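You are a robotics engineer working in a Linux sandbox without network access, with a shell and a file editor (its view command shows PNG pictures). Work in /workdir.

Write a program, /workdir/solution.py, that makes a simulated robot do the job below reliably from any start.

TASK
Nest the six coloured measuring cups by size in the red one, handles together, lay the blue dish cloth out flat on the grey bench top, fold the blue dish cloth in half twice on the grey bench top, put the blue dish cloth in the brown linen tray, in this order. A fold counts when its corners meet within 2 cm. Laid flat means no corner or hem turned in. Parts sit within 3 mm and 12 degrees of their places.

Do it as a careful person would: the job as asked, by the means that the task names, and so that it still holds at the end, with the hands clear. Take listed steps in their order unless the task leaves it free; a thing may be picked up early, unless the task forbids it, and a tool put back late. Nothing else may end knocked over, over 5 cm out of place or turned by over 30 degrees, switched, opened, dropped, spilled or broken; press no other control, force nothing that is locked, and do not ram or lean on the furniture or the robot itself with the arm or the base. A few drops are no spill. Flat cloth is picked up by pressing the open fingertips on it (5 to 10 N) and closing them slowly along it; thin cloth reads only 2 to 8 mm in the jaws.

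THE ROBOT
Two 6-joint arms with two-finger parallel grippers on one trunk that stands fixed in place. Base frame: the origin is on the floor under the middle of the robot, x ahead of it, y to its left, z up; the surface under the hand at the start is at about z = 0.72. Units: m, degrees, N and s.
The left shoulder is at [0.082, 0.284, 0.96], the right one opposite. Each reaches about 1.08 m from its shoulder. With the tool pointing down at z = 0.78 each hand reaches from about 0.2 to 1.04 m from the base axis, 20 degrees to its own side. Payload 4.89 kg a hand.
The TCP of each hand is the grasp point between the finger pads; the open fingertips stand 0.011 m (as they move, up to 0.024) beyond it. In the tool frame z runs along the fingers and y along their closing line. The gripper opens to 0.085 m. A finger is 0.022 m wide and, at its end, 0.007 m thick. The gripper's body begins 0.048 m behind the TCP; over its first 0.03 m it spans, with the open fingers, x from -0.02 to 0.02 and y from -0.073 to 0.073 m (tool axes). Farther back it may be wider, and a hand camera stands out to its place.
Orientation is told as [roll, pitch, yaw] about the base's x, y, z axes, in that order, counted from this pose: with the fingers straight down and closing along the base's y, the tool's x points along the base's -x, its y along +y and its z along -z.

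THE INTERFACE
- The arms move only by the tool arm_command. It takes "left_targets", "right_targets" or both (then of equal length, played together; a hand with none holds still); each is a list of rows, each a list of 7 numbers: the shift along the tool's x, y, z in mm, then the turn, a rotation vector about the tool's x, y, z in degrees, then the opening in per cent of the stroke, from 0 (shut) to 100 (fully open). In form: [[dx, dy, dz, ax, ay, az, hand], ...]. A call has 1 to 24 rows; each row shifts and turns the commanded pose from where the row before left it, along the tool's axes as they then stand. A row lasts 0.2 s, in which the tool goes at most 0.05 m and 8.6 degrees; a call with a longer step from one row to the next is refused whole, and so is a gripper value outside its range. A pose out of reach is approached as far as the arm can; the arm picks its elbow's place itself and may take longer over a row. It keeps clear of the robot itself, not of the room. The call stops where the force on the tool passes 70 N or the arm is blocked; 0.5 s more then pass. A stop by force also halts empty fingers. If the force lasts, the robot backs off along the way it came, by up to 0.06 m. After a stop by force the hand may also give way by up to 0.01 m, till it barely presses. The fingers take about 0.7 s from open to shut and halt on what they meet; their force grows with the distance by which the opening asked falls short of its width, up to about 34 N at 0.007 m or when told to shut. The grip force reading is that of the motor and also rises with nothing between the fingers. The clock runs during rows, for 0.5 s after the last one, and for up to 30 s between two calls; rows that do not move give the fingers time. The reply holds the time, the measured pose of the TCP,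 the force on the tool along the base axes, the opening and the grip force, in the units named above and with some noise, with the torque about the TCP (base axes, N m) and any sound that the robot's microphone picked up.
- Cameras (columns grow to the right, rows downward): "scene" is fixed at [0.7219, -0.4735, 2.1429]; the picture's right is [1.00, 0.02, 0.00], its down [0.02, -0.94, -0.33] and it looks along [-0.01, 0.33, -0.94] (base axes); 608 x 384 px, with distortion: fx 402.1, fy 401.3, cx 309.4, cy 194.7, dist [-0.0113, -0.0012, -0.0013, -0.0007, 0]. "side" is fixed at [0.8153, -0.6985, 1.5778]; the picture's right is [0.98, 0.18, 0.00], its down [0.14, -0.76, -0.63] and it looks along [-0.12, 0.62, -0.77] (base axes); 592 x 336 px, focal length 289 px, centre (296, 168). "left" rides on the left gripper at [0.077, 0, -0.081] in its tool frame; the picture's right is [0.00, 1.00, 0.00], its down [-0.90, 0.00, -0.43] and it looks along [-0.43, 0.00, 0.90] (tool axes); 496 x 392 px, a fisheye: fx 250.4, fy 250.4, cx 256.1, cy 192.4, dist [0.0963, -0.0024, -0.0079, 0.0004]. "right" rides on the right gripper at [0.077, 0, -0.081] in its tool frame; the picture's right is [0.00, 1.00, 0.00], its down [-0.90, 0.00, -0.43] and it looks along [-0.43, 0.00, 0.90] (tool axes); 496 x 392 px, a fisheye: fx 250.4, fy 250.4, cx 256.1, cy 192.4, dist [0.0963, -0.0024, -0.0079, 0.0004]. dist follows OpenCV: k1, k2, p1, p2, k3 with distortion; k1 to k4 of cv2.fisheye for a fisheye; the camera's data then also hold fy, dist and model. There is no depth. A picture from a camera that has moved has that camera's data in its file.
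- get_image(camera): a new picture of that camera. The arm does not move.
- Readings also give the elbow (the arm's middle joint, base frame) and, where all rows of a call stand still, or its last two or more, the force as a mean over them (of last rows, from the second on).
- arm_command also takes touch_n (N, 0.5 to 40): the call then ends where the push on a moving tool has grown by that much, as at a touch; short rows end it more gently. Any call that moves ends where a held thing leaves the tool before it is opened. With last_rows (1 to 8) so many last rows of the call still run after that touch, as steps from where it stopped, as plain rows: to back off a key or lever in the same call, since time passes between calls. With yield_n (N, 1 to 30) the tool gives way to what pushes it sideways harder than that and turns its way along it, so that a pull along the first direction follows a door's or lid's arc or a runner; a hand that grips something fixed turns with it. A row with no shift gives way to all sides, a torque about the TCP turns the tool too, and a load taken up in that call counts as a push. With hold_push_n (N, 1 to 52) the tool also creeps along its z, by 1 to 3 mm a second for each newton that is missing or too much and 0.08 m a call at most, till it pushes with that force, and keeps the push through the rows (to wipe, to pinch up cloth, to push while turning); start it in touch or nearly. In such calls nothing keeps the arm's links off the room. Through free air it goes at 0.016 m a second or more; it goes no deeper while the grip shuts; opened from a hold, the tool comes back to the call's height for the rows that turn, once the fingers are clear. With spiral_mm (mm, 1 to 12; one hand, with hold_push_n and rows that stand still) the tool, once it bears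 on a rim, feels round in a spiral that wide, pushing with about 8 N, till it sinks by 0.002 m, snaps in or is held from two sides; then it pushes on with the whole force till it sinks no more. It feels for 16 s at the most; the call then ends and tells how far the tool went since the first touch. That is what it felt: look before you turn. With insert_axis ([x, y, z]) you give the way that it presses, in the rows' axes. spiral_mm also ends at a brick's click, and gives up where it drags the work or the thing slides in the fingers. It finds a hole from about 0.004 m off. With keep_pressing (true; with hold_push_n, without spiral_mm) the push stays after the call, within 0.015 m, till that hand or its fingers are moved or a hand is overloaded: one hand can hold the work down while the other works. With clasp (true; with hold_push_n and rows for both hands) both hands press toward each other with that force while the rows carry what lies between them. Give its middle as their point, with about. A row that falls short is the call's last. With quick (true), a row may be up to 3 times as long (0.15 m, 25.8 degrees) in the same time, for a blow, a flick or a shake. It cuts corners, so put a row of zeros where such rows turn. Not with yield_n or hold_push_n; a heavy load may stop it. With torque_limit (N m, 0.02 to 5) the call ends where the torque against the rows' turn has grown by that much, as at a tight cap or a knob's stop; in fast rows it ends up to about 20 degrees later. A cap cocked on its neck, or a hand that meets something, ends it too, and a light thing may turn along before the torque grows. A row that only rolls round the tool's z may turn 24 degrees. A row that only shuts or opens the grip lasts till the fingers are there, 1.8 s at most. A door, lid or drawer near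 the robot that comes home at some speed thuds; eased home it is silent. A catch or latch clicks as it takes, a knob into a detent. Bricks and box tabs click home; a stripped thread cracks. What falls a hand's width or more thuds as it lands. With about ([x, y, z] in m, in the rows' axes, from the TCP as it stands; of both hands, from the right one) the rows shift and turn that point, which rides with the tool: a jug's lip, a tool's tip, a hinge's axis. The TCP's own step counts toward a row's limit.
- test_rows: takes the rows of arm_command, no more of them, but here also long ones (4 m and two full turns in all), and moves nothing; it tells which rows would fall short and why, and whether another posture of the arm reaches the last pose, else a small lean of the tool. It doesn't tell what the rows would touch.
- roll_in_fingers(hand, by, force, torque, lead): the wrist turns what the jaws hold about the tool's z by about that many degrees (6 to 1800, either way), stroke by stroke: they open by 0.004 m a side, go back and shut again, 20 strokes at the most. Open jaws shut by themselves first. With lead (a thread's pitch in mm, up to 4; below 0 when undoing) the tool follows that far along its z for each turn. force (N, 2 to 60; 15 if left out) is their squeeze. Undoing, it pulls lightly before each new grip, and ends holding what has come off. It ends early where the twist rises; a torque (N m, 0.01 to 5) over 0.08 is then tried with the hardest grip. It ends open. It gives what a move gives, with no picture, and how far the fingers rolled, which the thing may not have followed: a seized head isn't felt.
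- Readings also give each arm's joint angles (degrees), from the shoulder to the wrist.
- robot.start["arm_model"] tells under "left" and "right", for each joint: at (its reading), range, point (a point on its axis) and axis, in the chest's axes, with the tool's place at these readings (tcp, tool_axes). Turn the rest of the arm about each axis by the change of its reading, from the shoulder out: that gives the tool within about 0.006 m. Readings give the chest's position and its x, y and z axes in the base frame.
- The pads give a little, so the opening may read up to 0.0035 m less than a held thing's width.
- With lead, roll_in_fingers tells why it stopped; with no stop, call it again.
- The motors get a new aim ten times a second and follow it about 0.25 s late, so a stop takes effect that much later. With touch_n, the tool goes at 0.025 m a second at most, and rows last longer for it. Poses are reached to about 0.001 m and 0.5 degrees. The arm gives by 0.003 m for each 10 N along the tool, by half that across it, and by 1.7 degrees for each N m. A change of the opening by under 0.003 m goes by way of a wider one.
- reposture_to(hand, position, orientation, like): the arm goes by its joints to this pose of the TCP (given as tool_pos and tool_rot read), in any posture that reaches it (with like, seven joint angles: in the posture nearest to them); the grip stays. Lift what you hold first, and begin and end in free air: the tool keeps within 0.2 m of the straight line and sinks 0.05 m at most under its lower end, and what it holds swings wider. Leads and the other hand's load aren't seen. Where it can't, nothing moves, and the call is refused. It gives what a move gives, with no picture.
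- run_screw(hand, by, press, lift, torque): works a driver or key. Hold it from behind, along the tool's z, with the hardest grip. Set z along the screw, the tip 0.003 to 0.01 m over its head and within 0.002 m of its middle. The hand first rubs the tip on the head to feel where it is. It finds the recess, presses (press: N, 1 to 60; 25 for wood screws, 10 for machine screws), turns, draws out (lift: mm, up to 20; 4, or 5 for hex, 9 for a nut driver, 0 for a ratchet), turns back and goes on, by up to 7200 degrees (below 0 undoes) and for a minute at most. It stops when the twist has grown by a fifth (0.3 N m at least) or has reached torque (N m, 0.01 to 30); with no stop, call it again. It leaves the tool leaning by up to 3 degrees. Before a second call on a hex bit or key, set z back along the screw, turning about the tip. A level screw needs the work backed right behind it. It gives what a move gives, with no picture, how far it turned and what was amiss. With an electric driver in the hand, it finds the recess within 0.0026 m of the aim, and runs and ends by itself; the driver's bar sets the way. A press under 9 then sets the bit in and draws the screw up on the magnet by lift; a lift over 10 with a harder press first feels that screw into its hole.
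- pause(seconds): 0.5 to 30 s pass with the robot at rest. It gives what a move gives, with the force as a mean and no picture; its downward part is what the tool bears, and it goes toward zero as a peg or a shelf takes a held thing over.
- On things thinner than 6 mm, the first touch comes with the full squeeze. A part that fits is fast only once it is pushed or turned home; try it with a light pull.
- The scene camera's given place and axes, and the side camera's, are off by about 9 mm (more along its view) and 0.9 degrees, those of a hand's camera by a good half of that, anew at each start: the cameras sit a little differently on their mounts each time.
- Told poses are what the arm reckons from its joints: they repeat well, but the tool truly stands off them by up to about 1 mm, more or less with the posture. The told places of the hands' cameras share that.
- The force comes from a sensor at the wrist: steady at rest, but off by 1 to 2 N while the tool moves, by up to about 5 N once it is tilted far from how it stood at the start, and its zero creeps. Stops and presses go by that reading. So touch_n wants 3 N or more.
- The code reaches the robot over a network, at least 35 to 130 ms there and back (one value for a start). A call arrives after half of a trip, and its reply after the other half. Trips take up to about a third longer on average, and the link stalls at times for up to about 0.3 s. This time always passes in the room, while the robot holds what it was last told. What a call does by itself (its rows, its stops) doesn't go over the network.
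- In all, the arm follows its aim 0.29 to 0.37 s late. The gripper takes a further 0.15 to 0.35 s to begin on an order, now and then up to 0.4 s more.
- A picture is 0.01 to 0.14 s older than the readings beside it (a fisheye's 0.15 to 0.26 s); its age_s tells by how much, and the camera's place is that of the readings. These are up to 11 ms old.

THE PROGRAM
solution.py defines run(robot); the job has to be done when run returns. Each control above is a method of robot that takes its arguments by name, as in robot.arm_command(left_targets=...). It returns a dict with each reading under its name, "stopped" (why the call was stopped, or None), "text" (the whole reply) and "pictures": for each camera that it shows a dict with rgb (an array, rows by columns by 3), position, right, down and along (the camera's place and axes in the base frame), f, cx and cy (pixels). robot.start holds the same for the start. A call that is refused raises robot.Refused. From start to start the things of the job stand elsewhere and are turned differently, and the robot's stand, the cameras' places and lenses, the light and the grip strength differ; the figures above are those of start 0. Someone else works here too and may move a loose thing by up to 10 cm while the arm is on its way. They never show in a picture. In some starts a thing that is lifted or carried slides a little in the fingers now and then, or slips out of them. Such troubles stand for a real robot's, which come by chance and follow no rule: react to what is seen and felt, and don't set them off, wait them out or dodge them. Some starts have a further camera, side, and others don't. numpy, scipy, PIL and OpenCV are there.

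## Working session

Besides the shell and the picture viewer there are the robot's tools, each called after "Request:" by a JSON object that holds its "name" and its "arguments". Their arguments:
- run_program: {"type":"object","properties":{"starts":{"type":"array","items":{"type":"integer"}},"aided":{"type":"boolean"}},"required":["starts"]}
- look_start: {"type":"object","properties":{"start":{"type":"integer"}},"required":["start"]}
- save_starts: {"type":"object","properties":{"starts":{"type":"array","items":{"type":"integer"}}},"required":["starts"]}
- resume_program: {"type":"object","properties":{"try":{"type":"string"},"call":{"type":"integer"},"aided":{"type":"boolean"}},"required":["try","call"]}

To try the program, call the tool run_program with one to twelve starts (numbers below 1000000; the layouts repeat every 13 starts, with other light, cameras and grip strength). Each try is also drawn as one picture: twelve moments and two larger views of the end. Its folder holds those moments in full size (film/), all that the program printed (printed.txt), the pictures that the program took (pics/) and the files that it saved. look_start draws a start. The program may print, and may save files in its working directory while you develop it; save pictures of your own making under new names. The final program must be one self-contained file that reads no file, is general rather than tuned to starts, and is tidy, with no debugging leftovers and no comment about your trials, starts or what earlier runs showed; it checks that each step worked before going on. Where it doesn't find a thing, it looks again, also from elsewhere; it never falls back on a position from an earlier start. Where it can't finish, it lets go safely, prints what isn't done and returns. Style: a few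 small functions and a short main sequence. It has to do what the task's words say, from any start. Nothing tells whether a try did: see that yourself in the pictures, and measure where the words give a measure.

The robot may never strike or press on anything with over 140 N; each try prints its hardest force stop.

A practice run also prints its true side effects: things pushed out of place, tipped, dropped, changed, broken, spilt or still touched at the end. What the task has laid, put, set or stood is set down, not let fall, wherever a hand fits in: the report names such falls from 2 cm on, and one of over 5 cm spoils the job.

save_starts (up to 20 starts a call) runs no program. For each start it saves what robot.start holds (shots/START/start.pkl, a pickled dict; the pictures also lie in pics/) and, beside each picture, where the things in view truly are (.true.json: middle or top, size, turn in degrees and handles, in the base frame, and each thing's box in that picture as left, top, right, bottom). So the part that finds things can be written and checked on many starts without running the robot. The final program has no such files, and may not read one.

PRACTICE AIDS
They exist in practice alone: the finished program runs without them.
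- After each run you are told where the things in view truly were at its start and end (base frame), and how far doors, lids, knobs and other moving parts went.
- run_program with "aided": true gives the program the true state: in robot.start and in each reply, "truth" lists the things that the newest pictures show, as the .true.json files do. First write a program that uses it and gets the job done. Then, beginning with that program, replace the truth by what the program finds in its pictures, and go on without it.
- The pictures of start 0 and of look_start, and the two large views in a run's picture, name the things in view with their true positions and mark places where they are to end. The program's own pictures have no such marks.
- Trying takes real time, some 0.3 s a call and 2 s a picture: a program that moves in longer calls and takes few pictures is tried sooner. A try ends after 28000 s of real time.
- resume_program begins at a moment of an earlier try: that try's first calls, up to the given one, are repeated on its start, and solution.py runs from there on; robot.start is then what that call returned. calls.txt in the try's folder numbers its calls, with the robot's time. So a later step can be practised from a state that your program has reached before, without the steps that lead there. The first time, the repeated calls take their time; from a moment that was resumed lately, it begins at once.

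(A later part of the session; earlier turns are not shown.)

Request:
{"name": "run_program", "arguments": {"starts": [231,232,233,234,235,236,237,238,239,240,241,242], "aided": true}}

```text
start 231: the program ran to its end; ended at 628 s after 277 calls; force stops 0; side effects: none; picture: runs/057_start231/film.png
truly, at the start (base frame, m): orange nesting cup middle [0.85, 0.412, 0.76], turned 28.0 degrees; yellow nesting cup middle [0.583, 0.335, 0.76], turned 100.0 degrees; green nesting cup middle [0.971, 0.198, 0.745], turned 11.0 degrees; blue nesting cup middle [0.723, 0.336, 0.76], turned -90.0 degrees; purple nesting cup middle [0.683, 0.182, 0.76], turned -98.0 degrees; blue dish cloth middle [0.744, -0.044, 0.744], its own corners [[0.686, -0.055, 0.721], [0.726, -0.14, 0.721], [0.78, -0.11, 0.721], [0.755, 0.093, 0.731]], 20% lying open; grey bench top top [0.889, -0.04, 0.72], turned -90.0 degrees; linen tray top [0.796, -0.427, 0.725], turned -70.0 degrees; red nesting cup middle [0.775, 0.245, 0.76], turned 90.0 degrees; drying board middle [0.744, 0.295, 0.726], turned -90.0 degrees; brown linen tray middle [0.796, -0.427, 0.735], turned -70.0 degrees
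truly, at the end (base frame, m): orange nesting cup middle [0.775, 0.247, 0.764], turned 90.0 degrees; yellow nesting cup middle [0.776, 0.25, 0.768], turned 89.0 degrees; green nesting cup middle [0.775, 0.252, 0.772], turned 89.0 degrees; blue nesting cup middle [0.775, 0.253, 0.776], turned 90.0 degrees; purple nesting cup middle [0.774, 0.257, 0.78], turned 91.0 degrees; blue dish cloth middle [0.793, -0.425, 0.73], its own corners [[0.833, -0.321, 0.726], [0.841, -0.33, 0.731], [0.837, -0.321, 0.728], [0.838, -0.321, 0.727]], 26% lying open; grey bench top top [0.889, -0.04, 0.72], turned -90.0 degrees; linen tray top [0.796, -0.427, 0.725], turned -70.0 degrees; drying board middle [0.744, 0.295, 0.726], turned -90.0 degrees; brown linen tray middle [0.796, -0.427, 0.735], turned -70.0 degrees; red nesting cup middle [0.775, 0.245, 0.76], turned 90.0 degrees
truly, parts that move: door lever turns from 0 (shut) to 40 (open) degrees: -0 at the start, -0 to -0 on the way, -0 at the end

start 232: the program ran to its end; ended at 628 s after 285 calls; force stops 0; side effects: none; picture: runs/057_start232/film.png
truly, at the start (base frame, m): orange nesting cup middle [0.85, 0.443, 0.756], turned -9.0 degrees; yellow nesting cup middle [0.588, 0.375, 0.76], turned 86.0 degrees; green nesting cup middle [0.863, 0.166, 0.76], turned -91.0 degrees; blue nesting cup middle [0.716, 0.415, 0.76], turned 83.0 degrees; purple nesting cup middle [0.624, 0.184, 0.76], turned -179.0 degrees; blue dish cloth middle [0.716, -0.066, 0.742], its own corners [[0.662, -0.059, 0.721], [0.678, -0.152, 0.721], [0.703, -0.136, 0.722], [0.819, 0.02, 0.721]], 22% lying open; grey bench top top [0.889, -0.04, 0.72], turned -90.0 degrees; linen tray top [0.87, -0.423,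 0.725], turned -121.0 degrees; red nesting cup middle [0.775, 0.245, 0.76], turned 90.0 degrees; drying board middle [0.744, 0.295, 0.726], turned -90.0 degrees
truly, at the end (base frame, m): orange nesting cup middle [0.775, 0.246, 0.764], turned 90.0 degrees; yellow nesting cup middle [0.775, 0.248, 0.768], turned 90.0 degrees; green nesting cup middle [0.775, 0.251, 0.772], turned 89.0 degrees; blue nesting cup middle [0.775, 0.253, 0.776], turned 90.0 degrees; purple nesting cup middle [0.775, 0.257, 0.78], turned 90.0 degrees; blue dish cloth middle [0.87, -0.412, 0.729], its own corners [[0.845, -0.297, 0.728], [0.86, -0.313, 0.731], [0.854, -0.301, 0.726], [0.849, -0.3, 0.727]], 27% lying open; grey bench top top [0.889, -0.04, 0.72], turned -90.0 degrees; linen tray top [0.87, -0.423, 0.725], turned -121.0 degrees; drying board middle [0.744, 0.295, 0.726], turned -90.0 degrees; door lever middle [0.439, 0.772, 1.021], turned to -0.0 degrees (shut 0.0, open 40.0); red nesting cup middle [0.775, 0.245, 0.76], turned 90.0 degrees; brown linen tray middle [0.87, -0.423, 0.735], turned -121.0 degrees
truly, parts that move: door lever turns from 0 (shut) to 40 (open) degrees: -0 at the start, -0 to -0 on the way, -0 at the end

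start 233: the program ran to its end; ended at 654 s after 306 calls; force stops 0; side effects: none; picture: runs/057_start233/film.png
truly, at the start (base frame, m): orange nesting cup middle [0.727, 0.342, 0.76], turned -90.0 degrees; yellow nesting cup middle [0.491, 0.425, 0.76], turned 95.0 degrees; green nesting cup middle [0.876, 0.231, 0.738], turned -14.0 degrees; blue nesting cup middle [0.623, 0.336, 0.76], turned -90.0 degrees; purple nesting cup middle [0.511, 0.265, 0.76], turned 161.0 degrees; blue dish cloth middle [0.609, -0.072, 0.744], its own corners [[0.556, -0.075, 0.721], [0.601, -0.155, 0.721], [0.615, -0.127, 0.721], [0.649, 0.063, 0.721]], 22% lying open; grey bench top top [0.789, -0.04, 0.72], turned -90.0 degrees; linen tray top [0.727, -0.394, 0.725], turned -124.0 degrees; red nesting cup middle [0.675, 0.245, 0.76], turned 90.0 degrees; drying board middle [0.644, 0.295, 0.726], turned -90.0 degrees; brown linen tray middle [0.727, -0.394, 0.735], turned -124.0 degrees
truly, at the end (base frame, m): orange nesting cup middle [0.675, 0.246, 0.764], turned 90.0 degrees; yellow nesting cup middle [0.675, 0.248, 0.768], turned 90.0 degrees; green nesting cup middle [0.676, 0.249, 0.772], turned 90.0 degrees; blue nesting cup middle [0.676, 0.251, 0.776], turned 90.0 degrees; purple nesting cup middle [0.676, 0.255, 0.78], turned 90.0 degrees; blue dish cloth middle [0.72, -0.38, 0.73], its own corners [[0.69, -0.271, 0.73], [0.706, -0.286, 0.743], [0.698, -0.268, 0.726], [0.692, -0.268, 0.726]], 26% lying open; grey bench top top [0.789, -0.04, 0.72], turned -90.0 degrees; linen tray top [0.727, -0.394, 0.725], turned -124.0 degrees; drying board middle [0.644, 0.295, 0.726], turned -90.0 degrees; red nesting cup middle [0.675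, 0.245, 0.76], turned 90.0 degrees; brown linen tray middle [0.727, -0.394, 0.735], turned -124.0 degrees; door lever middle [0.339, 0.772, 1.021], turned to -0.0 degrees (shut 0.0, open 40.0)
truly, parts that move: door lever turns from 0 (shut) to 40 (open) degrees: -0 at the start, -0 to -0 on the way, -0 at the end

start 234: the program ran to its end; ended at 542 s after 259 calls; force stops 0; side effects: none; picture: runs/057_start234/film.png
truly, at the start (base frame, m): orange nesting cup middle [0.797, 0.457, 0.748], turned 177.0 degrees; yellow nesting cup middle [0.599, 0.431, 0.758], turned -48.0 degrees; green nesting cup middle [0.904, 0.325, 0.76], turned 19.0 degrees; blue nesting cup middle [0.723, 0.336, 0.76], turned -90.0 degrees; purple nesting cup middle [0.671, 0.255, 0.76], turned 90.0 degrees; blue dish cloth middle [0.705, -0.099, 0.743], its own corners [[0.649, -0.088, 0.721], [0.642, -0.199, 0.721], [0.696, -0.16, 0.721], [0.766, 0.028, 0.721]], 22% lying open; grey bench top top [0.889, -0.04, 0.72], turned -90.0 degrees; linen tray top [0.818, -0.374, 0.725], turned -75.0 degrees; brown linen tray middle [0.818, -0.374, 0.735], turned -75.0 degrees; red nesting cup middle [0.775, 0.245, 0.76], turned 90.0 degrees; drying board middle [0.744, 0.295, 0.726], turned -90.0 degrees
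truly, at the end (base frame, m): orange nesting cup middle [0.775, 0.247, 0.764], turned 90.0 degrees; yellow nesting cup middle [0.775, 0.249, 0.768], turned 90.0 degrees; green nesting cup middle [0.775, 0.251, 0.772], turned 90.0 degrees; blue nesting cup middle [0.776, 0.252, 0.776], turned 90.0 degrees; purple nesting cup middle [0.776, 0.255, 0.78], turned 90.0 degrees; blue dish cloth middle [0.82, -0.371, 0.729], its own corners [[0.876, -0.27, 0.731], [0.881, -0.281, 0.729], [0.883, -0.284, 0.73], [0.877, -0.27, 0.726]], 27% lying open; grey bench top top [0.889, -0.04, 0.72], turned -90.0 degrees; linen tray top [0.82, -0.376, 0.725], turned -75.0 degrees; drying board middle [0.744, 0.295, 0.726], turned -90.0 degrees; door lever middle [0.439, 0.772, 1.021], turned to -0.0 degrees (shut 0.0, open 40.0); red nesting cup middle [0.775, 0.245, 0.76], turned 90.0 degrees; brown linen tray middle [0.82, -0.376, 0.735], turned -75.0 degrees
truly, parts that move: door lever turns from 0 (shut) to 40 (open) degrees: -0 at the start, -0 to -0 on the way, -0 at the end

start 235: the program ran to its end; ended at 602 s after 284 calls; force stops 0; side effects: none; picture: runs/057_start235/film.png
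truly, at the start (base frame, m): orange nesting cup middle [0.764, 0.463, 0.75], turned 46.0 degrees; yellow nesting cup middle [0.519, 0.34, 0.76], turned -90.0 degrees; green nesting cup middle [0.827, 0.186, 0.76], turned -31.0 degrees; blue nesting cup middle [0.623, 0.336, 0.76], turned -90.0 degrees; purple nesting cup middle [0.571, 0.255, 0.76], turned 90.0 degrees; blue dish cloth middle [0.612, -0.096, 0.741], its own corners [[0.55, -0.092, 0.721], [0.564, -0.186, 0.721], [0.636, -0.17, 0.721], [0.697, 0.012, 0.721]], 22% lying open; grey bench top top [0.789, -0.04, 0.72], turned -90.0 degrees; linen tray top [0.718, -0.419, 0.725], turned -90.0 degrees; red nesting cup middle [0.675, 0.245, 0.76], turned 90.0 degrees; drying board middle [0.644, 0.295, 0.726], turned -90.0 degrees; brown linen tray middle [0.718, -0.419, 0.735], turned -90.0 degrees
truly, at the end (base frame, m): orange nesting cup middle [0.675, 0.246, 0.764], turned 90.0 degrees; yellow nesting cup middle [0.675, 0.247, 0.768], turned 90.0 degrees; green nesting cup middle [0.675, 0.25, 0.772], turned 90.0 degrees; blue nesting cup middle [0.675, 0.252, 0.776], turned 90.0 degrees; purple nesting cup middle [0.676, 0.255, 0.78], turned 90.0 degrees; blue dish cloth middle [0.714, -0.409, 0.729], its own corners [[0.79, -0.327, 0.73], [0.792, -0.325, 0.732], [0.795, -0.332, 0.732], [0.792, -0.331, 0.729]], 25% lying open; grey bench top top [0.789, -0.04, 0.72], turned -90.0 degrees; linen tray top [0.718, -0.419, 0.725], turned -90.0 degrees; drying board middle [0.644, 0.295, 0.726], turned -90.0 degrees; brown linen tray middle [0.718, -0.419, 0.735], turned -90.0 degrees; red nesting cup middle [0.675, 0.245, 0.76], turned 90.0 degrees

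start 236: the program ran to its end; ended at 620 s after 291 calls; force stops 0; side effects: none; picture: runs/057_start236/film.png
truly, at the start (base frame, m): orange nesting cup middle [0.727, 0.442, 0.76], turned -90.0 degrees; yellow nesting cup middle [0.491, 0.374, 0.76], turned -71.0 degrees; green nesting cup middle [0.808, 0.251, 0.748], turned 16.0 degrees; blue nesting cup middle [0.623, 0.436, 0.76], turned -90.0 degrees; purple nesting cup middle [0.522, 0.221, 0.748], turned -130.0 degrees; blue dish cloth middle [0.646, -0.014, 0.74], its own corners [[0.592, -0.044, 0.721], [0.643, -0.118, 0.721], [0.68, -0.081, 0.721], [0.668, 0.14, 0.721]], 23% lying open; grey bench top top [0.789, 0.06, 0.72], turned -90.0 degrees; linen tray top [0.749, -0.273, 0.725], turned -67.0 degrees; drying board middle [0.644, 0.395, 0.726], turned -90.0 degrees; red nesting cup middle [0.675, 0.345, 0.76], turned 90.0 degrees; brown linen tray middle [0.749, -0.273, 0.735], turned -67.0 degrees
truly, at the end (base frame, m): orange nesting cup middle [0.673, 0.347, 0.764], turned 88.0 degrees; yellow nesting cup middle [0.672, 0.349, 0.768], turned 89.0 degrees; green nesting cup middle [0.672, 0.352, 0.772], turned 90.0 degrees; blue nesting cup middle [0.671, 0.354, 0.776], turned 90.0 degrees; purple nesting cup middle [0.671, 0.357, 0.78], turned 91.0 degrees; blue dish cloth middle [0.743, -0.262, 0.729], its own corners [[0.783, -0.158, 0.726], [0.78, -0.161, 0.731], [0.782, -0.155, 0.729], [0.781, -0.156, 0.728]], 26% lying open; grey bench top top [0.789, 0.06, 0.72], turned -90.0 degrees; linen tray top [0.749, -0.273, 0.725], turned -67.0 degrees; red nesting cup middle [0.672, 0.346, 0.76], turned 88.0 degrees; drying board middle [0.644, 0.395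, 0.726], turned -90.0 degrees; brown linen tray middle [0.749, -0.273, 0.735], turned -67.0 degrees

start 237: the program ran to its end; ended at 832 s after 378 calls; force stops 0; side effects: none; picture: runs/057_start237/film.png
truly, at the start (base frame, m): orange nesting cup middle [0.777, 0.392, 0.76], turned -90.0 degrees; yellow nesting cup middle [0.557, 0.446, 0.76], turned 18.0 degrees; green nesting cup middle [0.87, 0.181, 0.748], turned -15.0 degrees; blue nesting cup middle [0.673, 0.386, 0.76], turned -90.0 degrees; purple nesting cup middle [0.605, 0.278, 0.76], turned 2.0 degrees; blue dish cloth middle [0.627, -0.032, 0.74], its own corners [[0.583, -0.053, 0.721], [0.633, -0.136, 0.721], [0.658, -0.094, 0.722], [0.652, 0.131, 0.723]], 24% lying open; grey bench top top [0.839, 0.01, 0.72], turned -90.0 degrees; linen tray top [0.717, -0.298, 0.725], turned -85.0 degrees; red nesting cup middle [0.725, 0.295, 0.76], turned 90.0 degrees; drying board middle [0.694, 0.345, 0.726], turned -90.0 degrees; brown linen tray middle [0.717, -0.298, 0.735], turned -85.0 degrees
truly, at the end (base frame, m): orange nesting cup middle [0.725, 0.297, 0.764], turned 90.0 degrees; yellow nesting cup middle [0.726, 0.299, 0.768], turned 89.0 degrees; green nesting cup middle [0.726, 0.301, 0.772], turned 89.0 degrees; blue nesting cup middle [0.726, 0.303, 0.776], turned 90.0 degrees; purple nesting cup middle [0.726, 0.306, 0.78], turned 90.0 degrees; blue dish cloth middle [0.72, -0.285, 0.729], its own corners [[0.79, -0.194, 0.727], [0.791, -0.197, 0.726], [0.808, -0.225, 0.731], [0.786, -0.192, 0.73]], 27% lying open; grey bench top top [0.839, 0.01, 0.72], turned -90.0 degrees; linen tray top [0.717, -0.298, 0.725], turned -85.0 degrees;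 drying board middle [0.694, 0.345, 0.726], turned -90.0 degrees; red nesting cup middle [0.725, 0.295, 0.76], turned 90.0 degrees; brown linen tray middle [0.717, -0.298, 0.735], turned -85.0 degrees; door lever middle [0.389, 0.822, 1.021], turned to -0.0 degrees (shut 0.0, open 40.0)
truly, parts that move: door lever turns from 0 (shut) to 40 (open) degrees: -0 at the start, -0 to -0 on the way, -0 at the end

start 238: the program ran to its end; ended at 252 s after 165 calls; force stops 0; side effects: none; picture: runs/057_start238/film.png
truly, at the start (base frame, m): orange nesting cup middle [0.889, 0.425, 0.76], turned 139.0 degrees; yellow nesting cup middle [0.608, 0.478, 0.747], turned 95.0 degrees; green nesting cup middle [0.946, 0.225, 0.748], turned -94.0 degrees; blue nesting cup middle [0.722, 0.42, 0.76], turned 100.0 degrees; purple nesting cup middle [0.671, 0.255, 0.76], turned 90.0 degrees; blue dish cloth middle [0.816, -0.108, 0.741], its own corners [[0.771, -0.133, 0.721], [0.848, -0.199, 0.721], [0.855, -0.168, 0.724], [0.787, 0.044, 0.721]], 23% lying open; grey bench top top [0.889, -0.04, 0.72], turned -90.0 degrees; linen tray top [0.884, -0.346, 0.725], turned -101.0 degrees; red nesting cup middle [0.775, 0.245, 0.76], turned 90.0 degrees; drying board middle [0.744, 0.295, 0.726], turned -90.0 degrees
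truly, at the end (base frame, m): orange nesting cup middle [0.776, 0.246, 0.764], turned 89.0 degrees; yellow nesting cup middle [0.775, 0.249, 0.768], turned 90.0 degrees; green nesting cup middle [1.093, 0.25, 0.742], turned -48.0 degrees; blue nesting cup middle [0.722, 0.42, 0.76], turned 100.0 degrees; purple nesting cup middle [0.671, 0.255, 0.76], turned 90.0 degrees; blue dish cloth middle [0.816, -0.108, 0.741], its own corners [[0.771, -0.133, 0.721], [0.848, -0.199, 0.721], [0.855, -0.168, 0.724], [0.787, 0.044, 0.721]], 23% lying open; grey bench top top [0.889, -0.04, 0.72], turned -90.0 degrees; linen tray top [0.884, -0.346, 0.725], turned -101.0 degrees; drying board middle [0.744, 0.295, 0.726], turned -90.0 degrees; door lever middle [0.439, 0.772, 1.021], turned to -0.0 degrees (shut 0.0, open 40.0); red nesting cup middle [0.775, 0.245, 0.76], turned 90.0 degrees
truly, parts that move: door lever turns from 0 (shut) to 40 (open) degrees: -0 at the start, -0 to -0 on the way, -0 at the end
Stopped, since the green cup isn't nested. Not done: nest the cups, lay the cloth out flat, fold it twice, put it in the tray.

start 239: the program ran to its end; ended at 549 s after 256 calls; force stops 0; side effects: none; picture: runs/057_start239/film.png
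truly, at the start (base frame, m): orange nesting cup middle [0.862, 0.414, 0.76], turned 3.0 degrees; yellow nesting cup middle [0.605, 0.402, 0.76], turned -27.0 degrees; green nesting cup middle [0.915, 0.224, 0.76], turned -33.0 degrees; blue nesting cup middle [0.723, 0.336, 0.76], turned -90.0 degrees; purple nesting cup middle [0.615, 0.231, 0.76], turned 102.0 degrees; blue dish cloth middle [0.709, -0.074, 0.743], its own corners [[0.656, -0.065, 0.721], [0.662, -0.158, 0.721], [0.694, -0.155, 0.721], [0.805, 0.047, 0.721]], 23% lying open; grey bench top top [0.889, -0.04, 0.72], turned -90.0 degrees; linen tray top [0.832, -0.434, 0.725], turned -128.0 degrees; red nesting cup middle [0.775, 0.245, 0.76], turned 90.0 degrees; drying board middle [0.744, 0.295, 0.726], turned -90.0 degrees; brown linen tray middle [0.832, -0.434, 0.735], turned -128.0 degrees
truly, at the end (base frame, m): orange nesting cup middle [0.774, 0.247, 0.764], turned 90.0 degrees; yellow nesting cup middle [0.775, 0.249, 0.768], turned 90.0 degrees; green nesting cup middle [0.775, 0.25, 0.772], turned 90.0 degrees; blue nesting cup middle [0.775, 0.251, 0.776], turned 90.0 degrees; purple nesting cup middle [0.775, 0.254, 0.78], turned 90.0 degrees; blue dish cloth middle [0.829, -0.428, 0.729], its own corners [[0.813, -0.316, 0.728], [0.814, -0.317, 0.73], [0.819, -0.317, 0.731], [0.817, -0.317, 0.726]], 26% lying open; grey bench top top [0.889, -0.04, 0.72], turned -90.0 degrees; linen tray top [0.832, -0.434, 0.725], turned -128.0 degrees; drying board middle [0.744, 0.295, 0.726], turned -90.0 degrees; door lever middle [0.439, 0.772, 1.021], turned to -0.0 degrees (shut 0.0, open 40.0); red nesting cup middle [0.775, 0.245, 0.76], turned 90.0 degrees; brown linen tray middle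 [0.832, -0.434, 0.735], turned -128.0 degrees
truly, parts that move: door lever turns from 0 (shut) to 40 (open) degrees: -0 at the start, -0 to -0 on the way, -0 at the end

start 240: the program ran to its end; ended at 465 s after 230 calls; force stops 0; side effects: none; picture: runs/057_start240/film.png
truly, at the start (base frame, m): orange nesting cup middle [0.682, 0.491, 0.76], turned 75.0 degrees; yellow nesting cup middle [0.459, 0.408, 0.76], turned -128.0 degrees; green nesting cup middle [0.78, 0.254, 0.76], turned 40.0 degrees; blue nesting cup middle [0.573, 0.386, 0.76], turned -90.0 degrees; purple nesting cup middle [0.506, 0.228, 0.76], turned -131.0 degrees; blue dish cloth middle [0.64, -0.016, 0.744], its own corners [[0.579, -0.019, 0.721], [0.61, -0.12, 0.721], [0.645, -0.099, 0.721], [0.682, 0.144, 0.725]], 22% lying open; grey bench top top [0.739, 0.01, 0.72], turned -90.0 degrees; linen tray top [0.591, -0.346, 0.725], turned -65.0 degrees; drying board middle [0.594, 0.345, 0.726], turned -90.0 degrees; red nesting cup middle [0.625, 0.295, 0.76], turned 90.0 degrees; brown linen tray middle [0.591, -0.346, 0.735], turned -65.0 degrees
truly, at the end (base frame, m): orange nesting cup middle [0.626, 0.296, 0.764], turned 90.0 degrees; yellow nesting cup middle [0.626, 0.297, 0.768], turned 90.0 degrees; green nesting cup middle [0.626, 0.3, 0.772], turned 90.0 degrees; blue nesting cup middle [0.626, 0.302, 0.776], turned 90.0 degrees; purple nesting cup middle [0.626, 0.304, 0.78], turned 90.0 degrees; blue dish cloth middle [0.589, -0.335, 0.728], its own corners [[0.627, -0.228, 0.728], [0.624, -0.226, 0.73], [0.629, -0.231, 0.731], [0.629, -0.233, 0.726]], 27% lying open; grey bench top top [0.739, 0.01, 0.72], turned -90.0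 degrees; linen tray top [0.591, -0.346, 0.725], turned -65.0 degrees; brown linen tray middle [0.591, -0.346, 0.735], turned -65.0 degrees; drying board middle [0.594, 0.345, 0.726], turned -90.0 degrees; red nesting cup middle [0.625, 0.295, 0.76], turned 90.0 degrees

start 241: the program ran to its end; ended at 1047 s after 435 calls; force stops 0; side effects: none; picture: runs/057_start241/film.png
truly, at the start (base frame, m): orange nesting cup middle [0.677, 0.392, 0.76], turned -90.0 degrees; yellow nesting cup middle [0.452, 0.46, 0.76], turned 100.0 degrees; green nesting cup middle [0.812, 0.194, 0.738], turned -33.0 degrees; blue nesting cup middle [0.573, 0.386, 0.76], turned -90.0 degrees; purple nesting cup middle [0.515, 0.234, 0.748], turned 96.0 degrees; blue dish cloth middle [0.659, -0.074, 0.746], its own corners [[0.61, -0.081, 0.721], [0.637, -0.179, 0.721], [0.691, -0.15, 0.721], [0.715, 0.044, 0.721]], 20% lying open; grey bench top top [0.739, 0.01, 0.72], turned -90.0 degrees; linen tray top [0.712, -0.358, 0.725], turned -105.0 degrees; drying board middle [0.594, 0.345, 0.726], turned -90.0 degrees; red nesting cup middle [0.625, 0.295, 0.76], turned 90.0 degrees; brown linen tray middle [0.712, -0.358, 0.735], turned -105.0 degrees
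truly, at the end (base frame, m): orange nesting cup middle [0.626, 0.299, 0.764], turned 89.0 degrees; yellow nesting cup middle [0.626, 0.302, 0.768], turned 89.0 degrees; green nesting cup middle [0.626, 0.304, 0.772], turned 90.0 degrees; blue nesting cup middle [0.626, 0.305, 0.776], turned 89.0 degrees; purple nesting cup middle [0.626, 0.308, 0.78], turned 89.0 degrees; blue dish cloth middle [0.611, -0.006, 0.724], its own corners [[0.687, -0.086, 0.732], [0.691, -0.085, 0.721], [0.692, -0.085, 0.722], [0.688, -0.085, 0.729]], 27% lying open; grey bench top top [0.739, 0.01, 0.72], turned -90.0 degrees; linen tray top [0.711, -0.357, 0.725], turned -104.0 degrees; drying board middle [0.594, 0.345, 0.726], turned -90.0 degrees; red nesting cup middle [0.626, 0.296, 0.76], turned 90.0 degrees; brown linen tray middle [0.711, -0.357, 0.735], turned -104.0 degrees
truly, parts that move: door lever turns from 0 (shut) to 40 (open) degrees: -0 at the start, -0 to -0 on the way, -0 at the end
Once more, since the folded cloth is out of shape.
Stopped, since time. Not done: fold it twice, put it in the tray.

start 242: the program ran to its end; ended at 584 s after 261 calls; force stops 0; side effects: none; picture: runs/057_start242/film.png
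truly, at the start (base frame, m): orange nesting cup middle [0.727, 0.342, 0.76], turned -90.0 degrees; yellow nesting cup middle [0.509, 0.376, 0.76], turned -108.0 degrees; green nesting cup middle [0.874, 0.315, 0.748], turned -17.0 degrees; blue nesting cup middle [0.623, 0.336, 0.76], turned -90.0 degrees; purple nesting cup middle [0.552, 0.186, 0.76], turned 148.0 degrees; blue dish cloth middle [0.712, -0.09, 0.744], its own corners [[0.659, -0.12, 0.721], [0.708, -0.211, 0.721], [0.734, -0.145, 0.721], [0.715, 0.06, 0.721]], 23% lying open; grey bench top top [0.789, -0.04, 0.72], turned -90.0 degrees; linen tray top [0.728, -0.39, 0.725], turned -75.0 degrees; red nesting cup middle [0.675, 0.245, 0.76], turned 90.0 degrees; drying board middle [0.644, 0.295, 0.726], turned -90.0 degrees
truly, at the end (base frame, m): orange nesting cup middle [0.675, 0.249, 0.764], turned 90.0 degrees; yellow nesting cup middle [0.675, 0.25, 0.768], turned 91.0 degrees; green nesting cup middle [0.676, 0.252, 0.772], turned 90.0 degrees; blue nesting cup middle [0.676, 0.253, 0.776], turned 90.0 degrees; purple nesting cup middle [0.676, 0.256, 0.78], turned 90.0 degrees; blue dish cloth middle [0.725, -0.385, 0.729], its own corners [[0.773, -0.283, 0.727], [0.778, -0.284, 0.726], [0.782, -0.29, 0.734], [0.774, -0.282, 0.728]], 26% lying open; grey bench top top [0.789, -0.04, 0.72], turned -90.0 degrees; linen tray top [0.728, -0.39, 0.725], turned -75.0 degrees; drying board middle [0.644, 0.295, 0.726], turned -90.0 degrees; red nesting cup middle [0.675, 0.245, 0.76], turned 90.0 degrees; brown linen tray middle [0.728, -0.39, 0.735], turned -75.0 degrees
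truly, parts that move: door lever turns from 0 (shut) to 40 (open) degrees: -0 at the start, -0 to -0 on the way, -0 at the end
```

```bash
cd /workdir && ls runs/057_start238 && cat st.sh && ./st.sh runs/057_start23[1237]
```

```text
calls.txt
film
film.png
log.pkl
out.txt
pics
printed.txt
solution.py
#!/bin/bash
# st.sh rundirs: compact story of a try
for d in "$@"; do echo "== $d"; awk '/^NESTED/{on=1} on' $d/out.txt | grep -v '^ \|^pinch\|^taut\|^HAUL\|^TAB\|^CN\|^Type\|^$' | python -c "
import sys,re
out=[]
for l in sys.stdin:
    l=l.rstrip(); w=l.split()
    if w[0]=='SEE':
        if w[3]=='box': continue
        m=re.search(r'facing (-?\d)',l)
        out.append('%s%s:%d%s'%(w[3][0],w[1],float(w[7])*100,{'0':'C','1':'H'}.get(m[1],'') if m else ''))
    elif w[0]=='CLOSE': out.append('[%s t%d %s %s]'%(w[1],float(w[2]),w[3],w[4]))
    elif w[0]=='stroke': out.append('s')
    elif w[0]=='nostroke': out.append('NOs')
    elif w[0]=='FLIPPED': out.append('FLIP')
    elif w[0]=='PH':
        if w[2] in('fold1','fold2','tray'): out.append('%s%s=%s'%(w[2],w[1],l.split('|')[-1].split()[0]))
    elif w[0]=='BOX': continue
    elif w[0]=='FLAT': out.append('\n  FLAT'+l[4:l.index('err')])
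    elif w[0]=='!!SHORT': out.append('!!(%s %s)'%(w[1],w[2]))
    else: out.append(l[:70]+'\n ')
print(' '.join(out))
"; done
== runs/057_start231
NESTED 178.9
  p0:15H p1:36H p2:60H p3:79H p4:84C p5:91C o6:94 [#36 t405 bwwb ok] 
  FLAT [329, 327, 325, 335] 0.732  fold1#54=3 fold2#63=10 SIDE [0.673, -0.059] box -4 true [-0.005, -0.002]
  DROOP [[2.0, -17.0], [7.0, -18.0]]
  tray#68=13 INTRAY [0.005, -0.0]
 
== runs/057_start232
NESTED 173.4
  p0:17H p1:35H p2:70C p3:82H p4:76C o5:82 [#34 t359 ww-b c19,c19,c43,c43,c25,c25,c49,c49,c23,c23,t14,t6] FLIP o6:95 [#40 t429 bbww ok] 
  FLAT [335, 334, 320, 332] 0.741  fold1#54=6 fold2#63=9 SIDE [0.671, -0.044] box 0 true [-0.002, 0.004]
  DROOP [[6.0, -2.0], [6.0, -14.0]]
  tray#68=22 INTRAY [-0.001, 0.015]
 
== runs/057_start233
NESTED 168.9
  p0:18H p1:42H p2:79C o3:94 [#30 t291 wwbb t9,t13] s s o4:94 [#35 t329 wwbb t13] s o5:94 [#40 t355 wwbb t13] FLIP o6:96 [#46 t425 bbww t10] s o7:96 [#51 t455 bbww ok] 
  FLAT [331, 334, 328, 332] 0.731  fold1#65=12 fold2#74=23 SIDE [0.575, -0.028] box 0 true [-0.0, 0.003]
  DROOP [[5.0, -8.0], [7.0, -19.0]]
  tray#79=28 INTRAY [-0.012, 0.011]
 
== runs/057_start237
NESTED 159.9
  p0:20H p1:35H p2:40H p3:62H p4:78C p5:85C p6:87C o7:87 [#35 t414 wwbb c19,c19,c37,c37,c33,c33,c27,c27,c18,c18] s s s s s s s s s s o8:88 [#40 t525 wwbb c33,c33,c31,c31,c19,c19,c16,c16] s s s s s s s s o9:88 [#45 t588 wwbb c19,c19,c35,c35,c33,c33,c20,c20] FLIP o10:96 [#51 t656 bbww ok] 
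  FLAT [333, 337, 329, 336] 0.727  fold1#65=6 fold2#72=14 SIDE [0.632, 0.025] box -2 true [-0.001, -0.001]
  DROOP [[3.0, -8.0], [4.0, -11.0]]
  tray#77=40 INTRAY [-0.016, 0.0]
 
```

```bash
cd /workdir && cat runs/057_start238/out.txt | cut -c1-220 | head -80; cat src/cup_do.py
```

```text
BENCH 0.5413 -0.0194 [0.8781, -0.3429, 0.725] -11.6894 [0.7433, 0.174, 0.72] ('err', np.float64(-0.003), [-0.006, 0.003, 0.0], np.float64(0.004))
TRY orange 0.0775 36.4
seated orange True 41.9
TRY yellow 0.0697 61.7
seated yellow True 67.2
!!SHORT left 85.1 [0.7748, 0.2171, 0.8753] [0.899, 0.2471, 0.8895] stopped in row 8 (left hand): the held thing left the tool; the commanded pose is now the measured one 0.0 [0.3, 0.6, -1.0]
TRY green 0.0 85.1
stand green 95.7
!!SHORT left 104.1 [1.0538, 0.2606, 0.7887] [1.0394, 0.2517, 0.8149] None 0.0759 [0.7, 2.0, -0.3]
TRY None 0.0759 105.4
stand green 112.4
!!SHORT left 122.6 [1.0522, 0.2582, 0.7898] [1.042, 0.2543, 0.8133] None 0.0764 [0.9, 2.3, -0.4]
TRY None 0.0764 123.9
stand green 131.6
!!SHORT left 140.4 [1.0558, 0.263, 0.7881] [1.0422, 0.2527, 0.8117] None 0.0764 [0.9, 2.1, -0.1]
TRY None 0.0764 141.8
stand green 180.1
!!SHORT left 188.8 [1.0537, 0.2597, 0.7892] [1.0395, 0.2518, 0.813] None 0.0764 [0.9, 2.1, -0.3]
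TRY None 0.0764 190.1
stand green 197.3
!!SHORT left 205.8 [1.0534, 0.2601, 0.7886] [1.043, 0.2539, 0.8079] None 0.0764 [0.8, 2.3, -0.3]
TRY None 0.0764 207.2
stand green 214.7
!!SHORT left 223.3 [1.0538, 0.2599, 0.7886] [1.043, 0.2543, 0.808] None 0.0764 [1.4, 2.2, -0.5]
TRY None 0.0764 224.6
stand green 232.4
!!SHORT left 241.2 [1.0535, 0.2592, 0.7896] [1.0414, 0.2518, 0.8109] None 0.0764 [1.3, 2.3, -0.7]
TRY None 0.0764 242.5


GRIP_DEPTH = 0.013                     # how far the fingertips reach down a cup's side
ABOVE_CUPS = 0.11                      # what is this high over the bench passes over all cups
SEARCH = [(-0.07, 0), (-0.16, 0.12), (-0.16, -0.16), (0.1, 0.12), (0.1, -0.16), (-0.1, -0.42)]


def rim_grip(cup, spin, lean):
    """The tool pose that holds a cup across its rim."""
    rot = cup.axes @ turn(UP, spin) @ turn([0, 1, 0], lean) @ DOWN
    return cup.rim + (GRIP_DEPTH - tip_reach(2 * CUPS[cup.name].radius)) * rot[:, 2], rot


def tipping_axis(cup):
    """The level axis about which a cup has fallen over."""
    return unit(np.cross(UP, cup.axes[:, 2]) if tilt_of(cup) < 140 else level(cup.axes[:, 0]))


def waist_grip(cup, side, lean):
    """The tool pose that holds a fallen cup by its waist, leaning toward its mouth."""
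    across = tipping_axis(cup)
    along = turn(across, lean) @ -UP
    waist = cup.rim - CUP_HEIGHT / 2 * cup.axes[:, 2]
    return (waist + (0.009 - tip_reach(2 * CUPS[cup.name].radius)) * along,
            np.stack([np.cross(side * across, along), side * across, along], axis=1))


def cup_gap(cup):
    return min(2 * CUPS[cup.name].radius + 0.014, STROKE)


def finger_points(pos, rot, gap):
    """Points on the outside of both fingers, from their tips back to the gripper's body."""
    tip = tip_reach(gap)
    shape = [(gap / 2, tip), (gap / 2 + 0.008, tip), (gap / 2 + 0.014, tip - 0.02), (gap / 2 + 0.03, tip - 0.05)]
    return pos + np.array([[x, side * y, z] for x in (-0.011, 0, 0.011) for side in (1, -1) for y, z in shape]) @ rot.T


def cup_distance(cups, points):
    """How far each point is from the nearest of these cups."""
    distances = []
    for cup in cups:
        x, y, z = ((points - cup.rim) @ cup.axes).T
        distances.append(np.max([np.hypot(x, y) - CUPS[cup.name].radius, z, -CUP_HEIGHT - z], axis=0))
        distances.append(np.max([np.abs(y) - HANDLE[1], x - HANDLE[0], -x, z, -HANDLE[2] - z], axis=0))
    return np.min(distances, axis=0)


def strain(pose, cup, neighbours):
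    """Zero if the left hand reaches this grip on a cup and is clear of the bench and the other cups."""
    pos, rot = pose
    balls = pos + HAND_BALLS[2:, :3] @ rot.T
    room = np.r_[np.minimum(cup_distance(neighbours, balls), balls[:, 2] - lowest(cup)) - HAND_BALLS[2:, 3],
                 cup_distance(neighbours, finger_points(pos, rot, cup_gap(cup)))]
    beyond = max(stretch("left", p, rot) for p in (pos, pos - 0.04 * rot[:, 2])) - FULL_STRETCH
    wound = abs(wrist_roll("left", pos, rot)) - FULL_ROLL + 6
    return 400 * max(0.012 - room.min(), 0) + 500 * max(beyond, 0) + 3 * max(wound, 0)


def choose_grip(cup, neighbours, nest):
    """The spin and lean of the rim grip that suits best, both here and over the nest."""
    def cost(grip):
        here, over = rim_grip(cup, *grip), cup._replace(rim=nest.rim + 0.05 * UP, axes=nest.axes)
        return (abs(grip[0]) / 40 + abs(grip[1]) / 15 + 2 * here[1][2, 2] ** 3
                + strain(here, cup, neighbours) + strain(rim_grip(over, *grip), over, neighbours))

    spins = [flip + spin for flip in (0, 180) for spin in (-35, -18, 0, 18, 35)]
    return min(itertools.product(spins, range(-30, 31, 6)), key=cost)


def bare_spots(colours, bench):
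    """The places near the cups that lie farthest from any change of colour."""
    x, y = np.meshgrid(np.arange(bench.edge, bench.edge + 0.4, 0.004), np.arange(-0.3, 0.25, 0.004) + bench.cups[1])
    grid = np.stack([x, y, np.full(x.shape, BENCH_Z + 0.006)], axis=-1)
    tint = colours.vivid[..., None] * np.stack([np.cos(np.radians(colours.hue)), np.sin(np.radians(colours.hue))], axis=-1)
    layers = colours.view.sample(grid, np.dstack([tint, 1 - colours.black]).astype(np.float32))
    change = cv2.morphologyEx(cv2.blur(layers, (3, 3)), cv2.MORPH_GRADIENT, np.ones((5, 5))).max(axis=2)
    room = ndimage.distance_transform_edt(np.pad((change < 0.15) & (layers[..., 2] > 0.5), 1))[1:-1, 1:-1][::5, ::5]
    return grid[::5, ::5][room >= min(11, 0.9 * room.max())]


class Nester:
    """Nests the cups with the left hand."""

    def __init__(self, rig, bench):
        self.rig, self.bench = rig, bench
        self.cups, self.nest, self.held = {}, ["red"], None     # held is a cup in the tool's frame

    def pose(self):
        return self.rig.pos("left"), self.rig.rot("left")

    def in_hand(self):
        pos, rot = self.pose()
        return self.held._replace(rim=pos + rot @ self.held.rim, axes=rot @ self.held.axes)

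    def hold(self, cup):
        pos, rot = self.pose()
        self.held = cup._replace(rim=(cup.rim - pos) @ rot, axes=rot.T @ cup.axes)

    def holding(self):
        return abs(self.rig.width("left") - 2 * CUPS[self.held.name].radius + 0.002) < 0.005

    def pose_for(self, rim, axes):
        """The tool pose that brings the held cup to this place."""
        rot = axes @ self.held.axes.T
        return rim - rot @ self.held.rim, rot

    def neighbours(self, name):
        return [cup for cup in self.cups.values() if cup.name != name]

    def colours(self, view):
        """A picture's colours; the cup in the hand is measured anew and then blanked out."""
        colours = Colours(view)
        if self.held:
            cup = refine_cup(colours, self.in_hand(), (16, 12, 8, 5, 3, 2))
            if cup.fit > 0.4:
                self.hold(cup)
            colours.black[silhouette(view, self.in_hand()) > 0] = 1
        return colours

    def find(self, colours, name):
        """Notes a cup's pose if the picture shows it."""
        depth = self.nest.index(name) if name in self.nest else 0
        cup = find_cup(colours, name, BENCH_Z + NEST_STEP * (depth + bool(depth)), depth > 0)
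        if cup and cup.fit > 0.5:
            self.cups[name] = cup
            return cup

    def search(self, name):
        """Looks over the bench from several places till the cup shows; notes the loose cups on the way."""
        for shift in SEARCH:
            colours = self.colours(self.rig.look("left", self.bench.cups + [*shift, 0], 0.42))
            wanted = [name] if self.held else [n for n in CUPS if n == name or n not in self.nest]
            if name in [n for n in wanted if self.find(colours, n)]:
                return self.cups[name]
        raise Stuck(f"the {name} cup is nowhere in sight")

    def inspect(self, name):
        """A cup's pose from a close look; with a cup in the hand the look goes past that one."""
        cup = self.cups.get(name)
        for _ in range(6):
            aim = cup or self.search(name)
            yaw = bearing(aim.axes[:, 0])
            target = aim.rim + 0.11 * heading(yaw + 90) * bool(self.held)
            cup = self.find(self.colours(self.rig.look("left", target, 0.22 + 0.04 * bool(self.held), yaw)), name)
            if cup and np.linalg.norm(cup.rim - aim.rim) < 0.03:
                return cup
        raise Stuck(f"the {name} cup can't be made out")

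    def rise(self):
        """Takes the hand, and what it holds, up over all cups."""
        pos, rot = self.pose()
        low = lowest(self.in_hand()) if self.held else pos[2] - 0.04
        up = pos + max(BENCH_Z + ABOVE_CUPS - low, 0) * UP
        self.rig.move({"left": [(pos + 0.3 * (up - pos), None, None), (up, leaned("left", up, rot), None)]}, step=0.025)

    def carry(self, rim, axes):
        """Takes the held cup across at its height, then down to this place; tells whether it is still held."""
        pos, rot = self.pose_for(rim, axes)
        over = level(pos) + max(pos[2], self.rig.pos("left")[2]) * UP
        self.rig.move({"left": [(over, leaned("left", over, rot), None), (pos, rot, None)] + STILL * 2}, step=0.035)
        return self.holding()

    def take(self, cup, grip):
        """Grips a cup after a last look at it and lifts it; tells whether the hand has it."""
        rig, (pos, rot) = self.rig, grip(cup)
        rig.go("left", pos - 0.09 * rot[:, 2], leaned("left", pos - 0.09 * rot[:, 2], rot), cup_gap(cup))
        for _ in range(3):
            rig.move({"left": [(pos - 0.035 * rot[:, 2] * (1 + (tilt_of(cup) > 50)), rot, None)] + STILL * 2})
            colours = Colours(rig.view("left"))
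            cup = refine_cup(colours, cup, (12, 8, 5, 3, 2))
            if cup.fit < 0.45:
                return False
            aimed, (pos, rot) = pos, grip(cup)
            if np.linalg.norm(pos - aimed) < 0.006:
                break
        rig.go("left", pos - 0.02 * rot[:, 2] * (1 + (tilt_of(cup) > 50)), rot)
        if rig.go("left", pos, step=0.005, touch_n=4) or np.linalg.norm(rig.pos("left") - pos) > 0.003:
            return False
        rig.go("left", gap=0.0)
        self.hold(cup)
        if self.holding():
            self.rise()
        return self.holding()

    def release(self):
        """Opens the fingers and draws them back, then up."""
        pos, rot = self.pose()
        gap = min(self.rig.width("left") + 0.016, STROKE)
        self.rig.move({"left": [(None, None, gap), *STILL, (pos - 0.04 * rot[:, 2], None, None)]}, step=0.02)
        self.held = None
        self.rise()
        self.rig.go("left", gap=STROKE)

    def set_down(self, place):
        """Lowers the held cup at a place till it touches."""
        if self.carry(place.rim + 0.025 * UP, place.axes):
            self.rig.go("left", self.rig.pos("left") - 0.04 * UP, step=0.005, touch_n=3)
            self.cups[place.name] = self.in_hand()

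    def stand_up(self, cup):
        """Sets a fallen cup down on a bare spot: a quarter turn more upright, or else where the hand can do that."""
        neighbours, quarter = self.neighbours(cup.name), min(tilt_of(cup), 94)
        spots = bare_spots(Colours(self.rig.look("left", self.bench.cups - [0.06, 0, 0], 0.45)), self.bench)

        def cost(option):
            side, lean, righting = option
            after = cup._replace(axes=turn(tipping_axis(cup), -righting) @ cup.axes)
            pos, rot = waist_grip(cup, side, lean)
            balls = (pos - cup.rim + HAND_BALLS[:, :3] @ rot.T) @ cup.axes @ after.axes.T + cup.rim
            low = (balls[2:, 2] - HAND_BALLS[2:, 3]).min() - lowest(after)
            return strain((pos, rot), cup, neighbours) + 400 * max(0.012 - low, 0) + 3 * (righting == 0) + abs(lean - righting / 2) / 40

        side, lean, righting = min(itertools.product((1, -1), range(-30, 61, 5), (quarter, 0)), key=cost)
        if not self.take(cup, lambda seen: waist_grip(seen, side, lean)):
            return
        axes = turn(tipping_axis(cup), -righting) @ cup.axes
        places = [cup._replace(rim=spot + CUP_HEIGHT / 2 * level(turn(UP, yaw) @ axes[:, 2]), axes=turn(UP, yaw) @ axes)
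                  for spot in spots[::1 + len(spots) // 40] for yaw in range(0, 360, 20)]
        places = [place._replace(rim=place.rim + (BENCH_Z + 0.006 - lowest(place)) * UP) for place in places]

        def crowding(place):
            regrip = waist_grip(place, 1, 45) if tilt_of(place) > 50 else rim_grip(place, 0, 0)
            room = cup_distance(neighbours, np.vstack(cup_parts(place))).min()
            return (strain(self.pose_for(place.rim, place.axes), place, neighbours) + strain(regrip, place, neighbours)
                    + 100 * max(0.04 - room, 0))

        place = min(places, key=crowding)
        self.rig.go("left", self.rig.pos("left") + 0.04 * UP, leaned("left", self.rig.pos("left") + 0.04 * UP, self.pose()[1]))
        self.set_down(place)

    def align(self):
        """Brings the held cup over the nest, handle over handle; gives the nest's top cup, or None if the cup is lost."""
        name = self.nest[-1]
        for _ in range(6):
            known = self.cups[name]
            if not self.carry(known.rim + (CUP_HEIGHT + 0.02) * UP, turn(UP, bearing(known.axes[:, 0]))):
                return None
            colours = self.colours(self.rig.view("left"))
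            top = refine_cup(colours, known, (10, 6, 4, 3, 2), upright=True, turning=False)
            if top.fit < 0.45 or np.linalg.norm(level(top.rim - known.rim)) > 0.005:
                self.rise()
                self.inspect(name)
            elif np.linalg.norm(level(top.rim - self.in_hand().rim)) < 0.005 and tilt_of(self.in_hand()) < 5:
                self.cups[name] = top
                return top

    def insert(self):
        """Lowers the held cup into the nest till the fingertips are just over it; tells whether it got there."""
        for _ in range(3):
            try:
                top = self.align()
            except Stuck:
                top = None
            if top is None:
                return False
            pos, rot = self.pose_for(top.rim, top.axes)
            pos = pos + max(top.rim[2] + 0.002 - finger_points(pos, rot, self.rig.width("left"))[:, 2].min(), 0.006) * UP
            self.rig.go("left", level(pos) + (self.rig.pos("left")[2] - 0.012) * UP, rot)
            self.rig.go("left", pos, step=0.005, touch_n=4)
            if self.rig.pos("left")[2] < pos[2] + 0.008:
                return True
            self.rise()
        return False

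    def seated(self, name):
        """Whether a close look shows the cup down in the nest, with its handle on the others."""
        top = self.cups[self.nest[-1]]
        expected = top._replace(name=name, rim=top.rim + NEST_STEP * UP, nested=True)
        colours = Colours(self.rig.look("left", expected.rim, 0.17, bearing(top.axes[:, 0])))
        cup = refine_cup(colours, expected, (6, 4, 3, 2))
        if cup.fit > 0.45 and np.linalg.norm(cup.rim - expected.rim) < 0.006 and cup.axes[:, 0] @ top.axes[:, 0] > 0.99:
            self.cups[name] = cup._replace(axes=top.axes)
            return True
        return False

    def add(self, name):
        """Puts a cup into the nest, however often it has to be picked up for that."""
        for _ in range(8):
            cup, lowered = self.inspect(name), False
            if tilt_of(cup) > 50:
                self.stand_up(cup)
            else:
                grip = choose_grip(cup, self.neighbours(name), self.cups[self.nest[-1]])
                if self.take(cup, lambda seen: rim_grip(seen, *grip)) and not (lowered := self.insert()) and self.holding():
                    self.set_down(cup)
            self.release()
            if lowered and self.seated(name):
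                return self.nest.append(name)
        raise Stuck(f"the {name} cup isn't nested")


def nest_cups(rig, bench):
    nester = Nester(rig, bench)
    nester.inspect("red")
    for name in list(CUPS)[1:]:
        nester.add(name)
    bench.nest = list(nester.cups.values())
```

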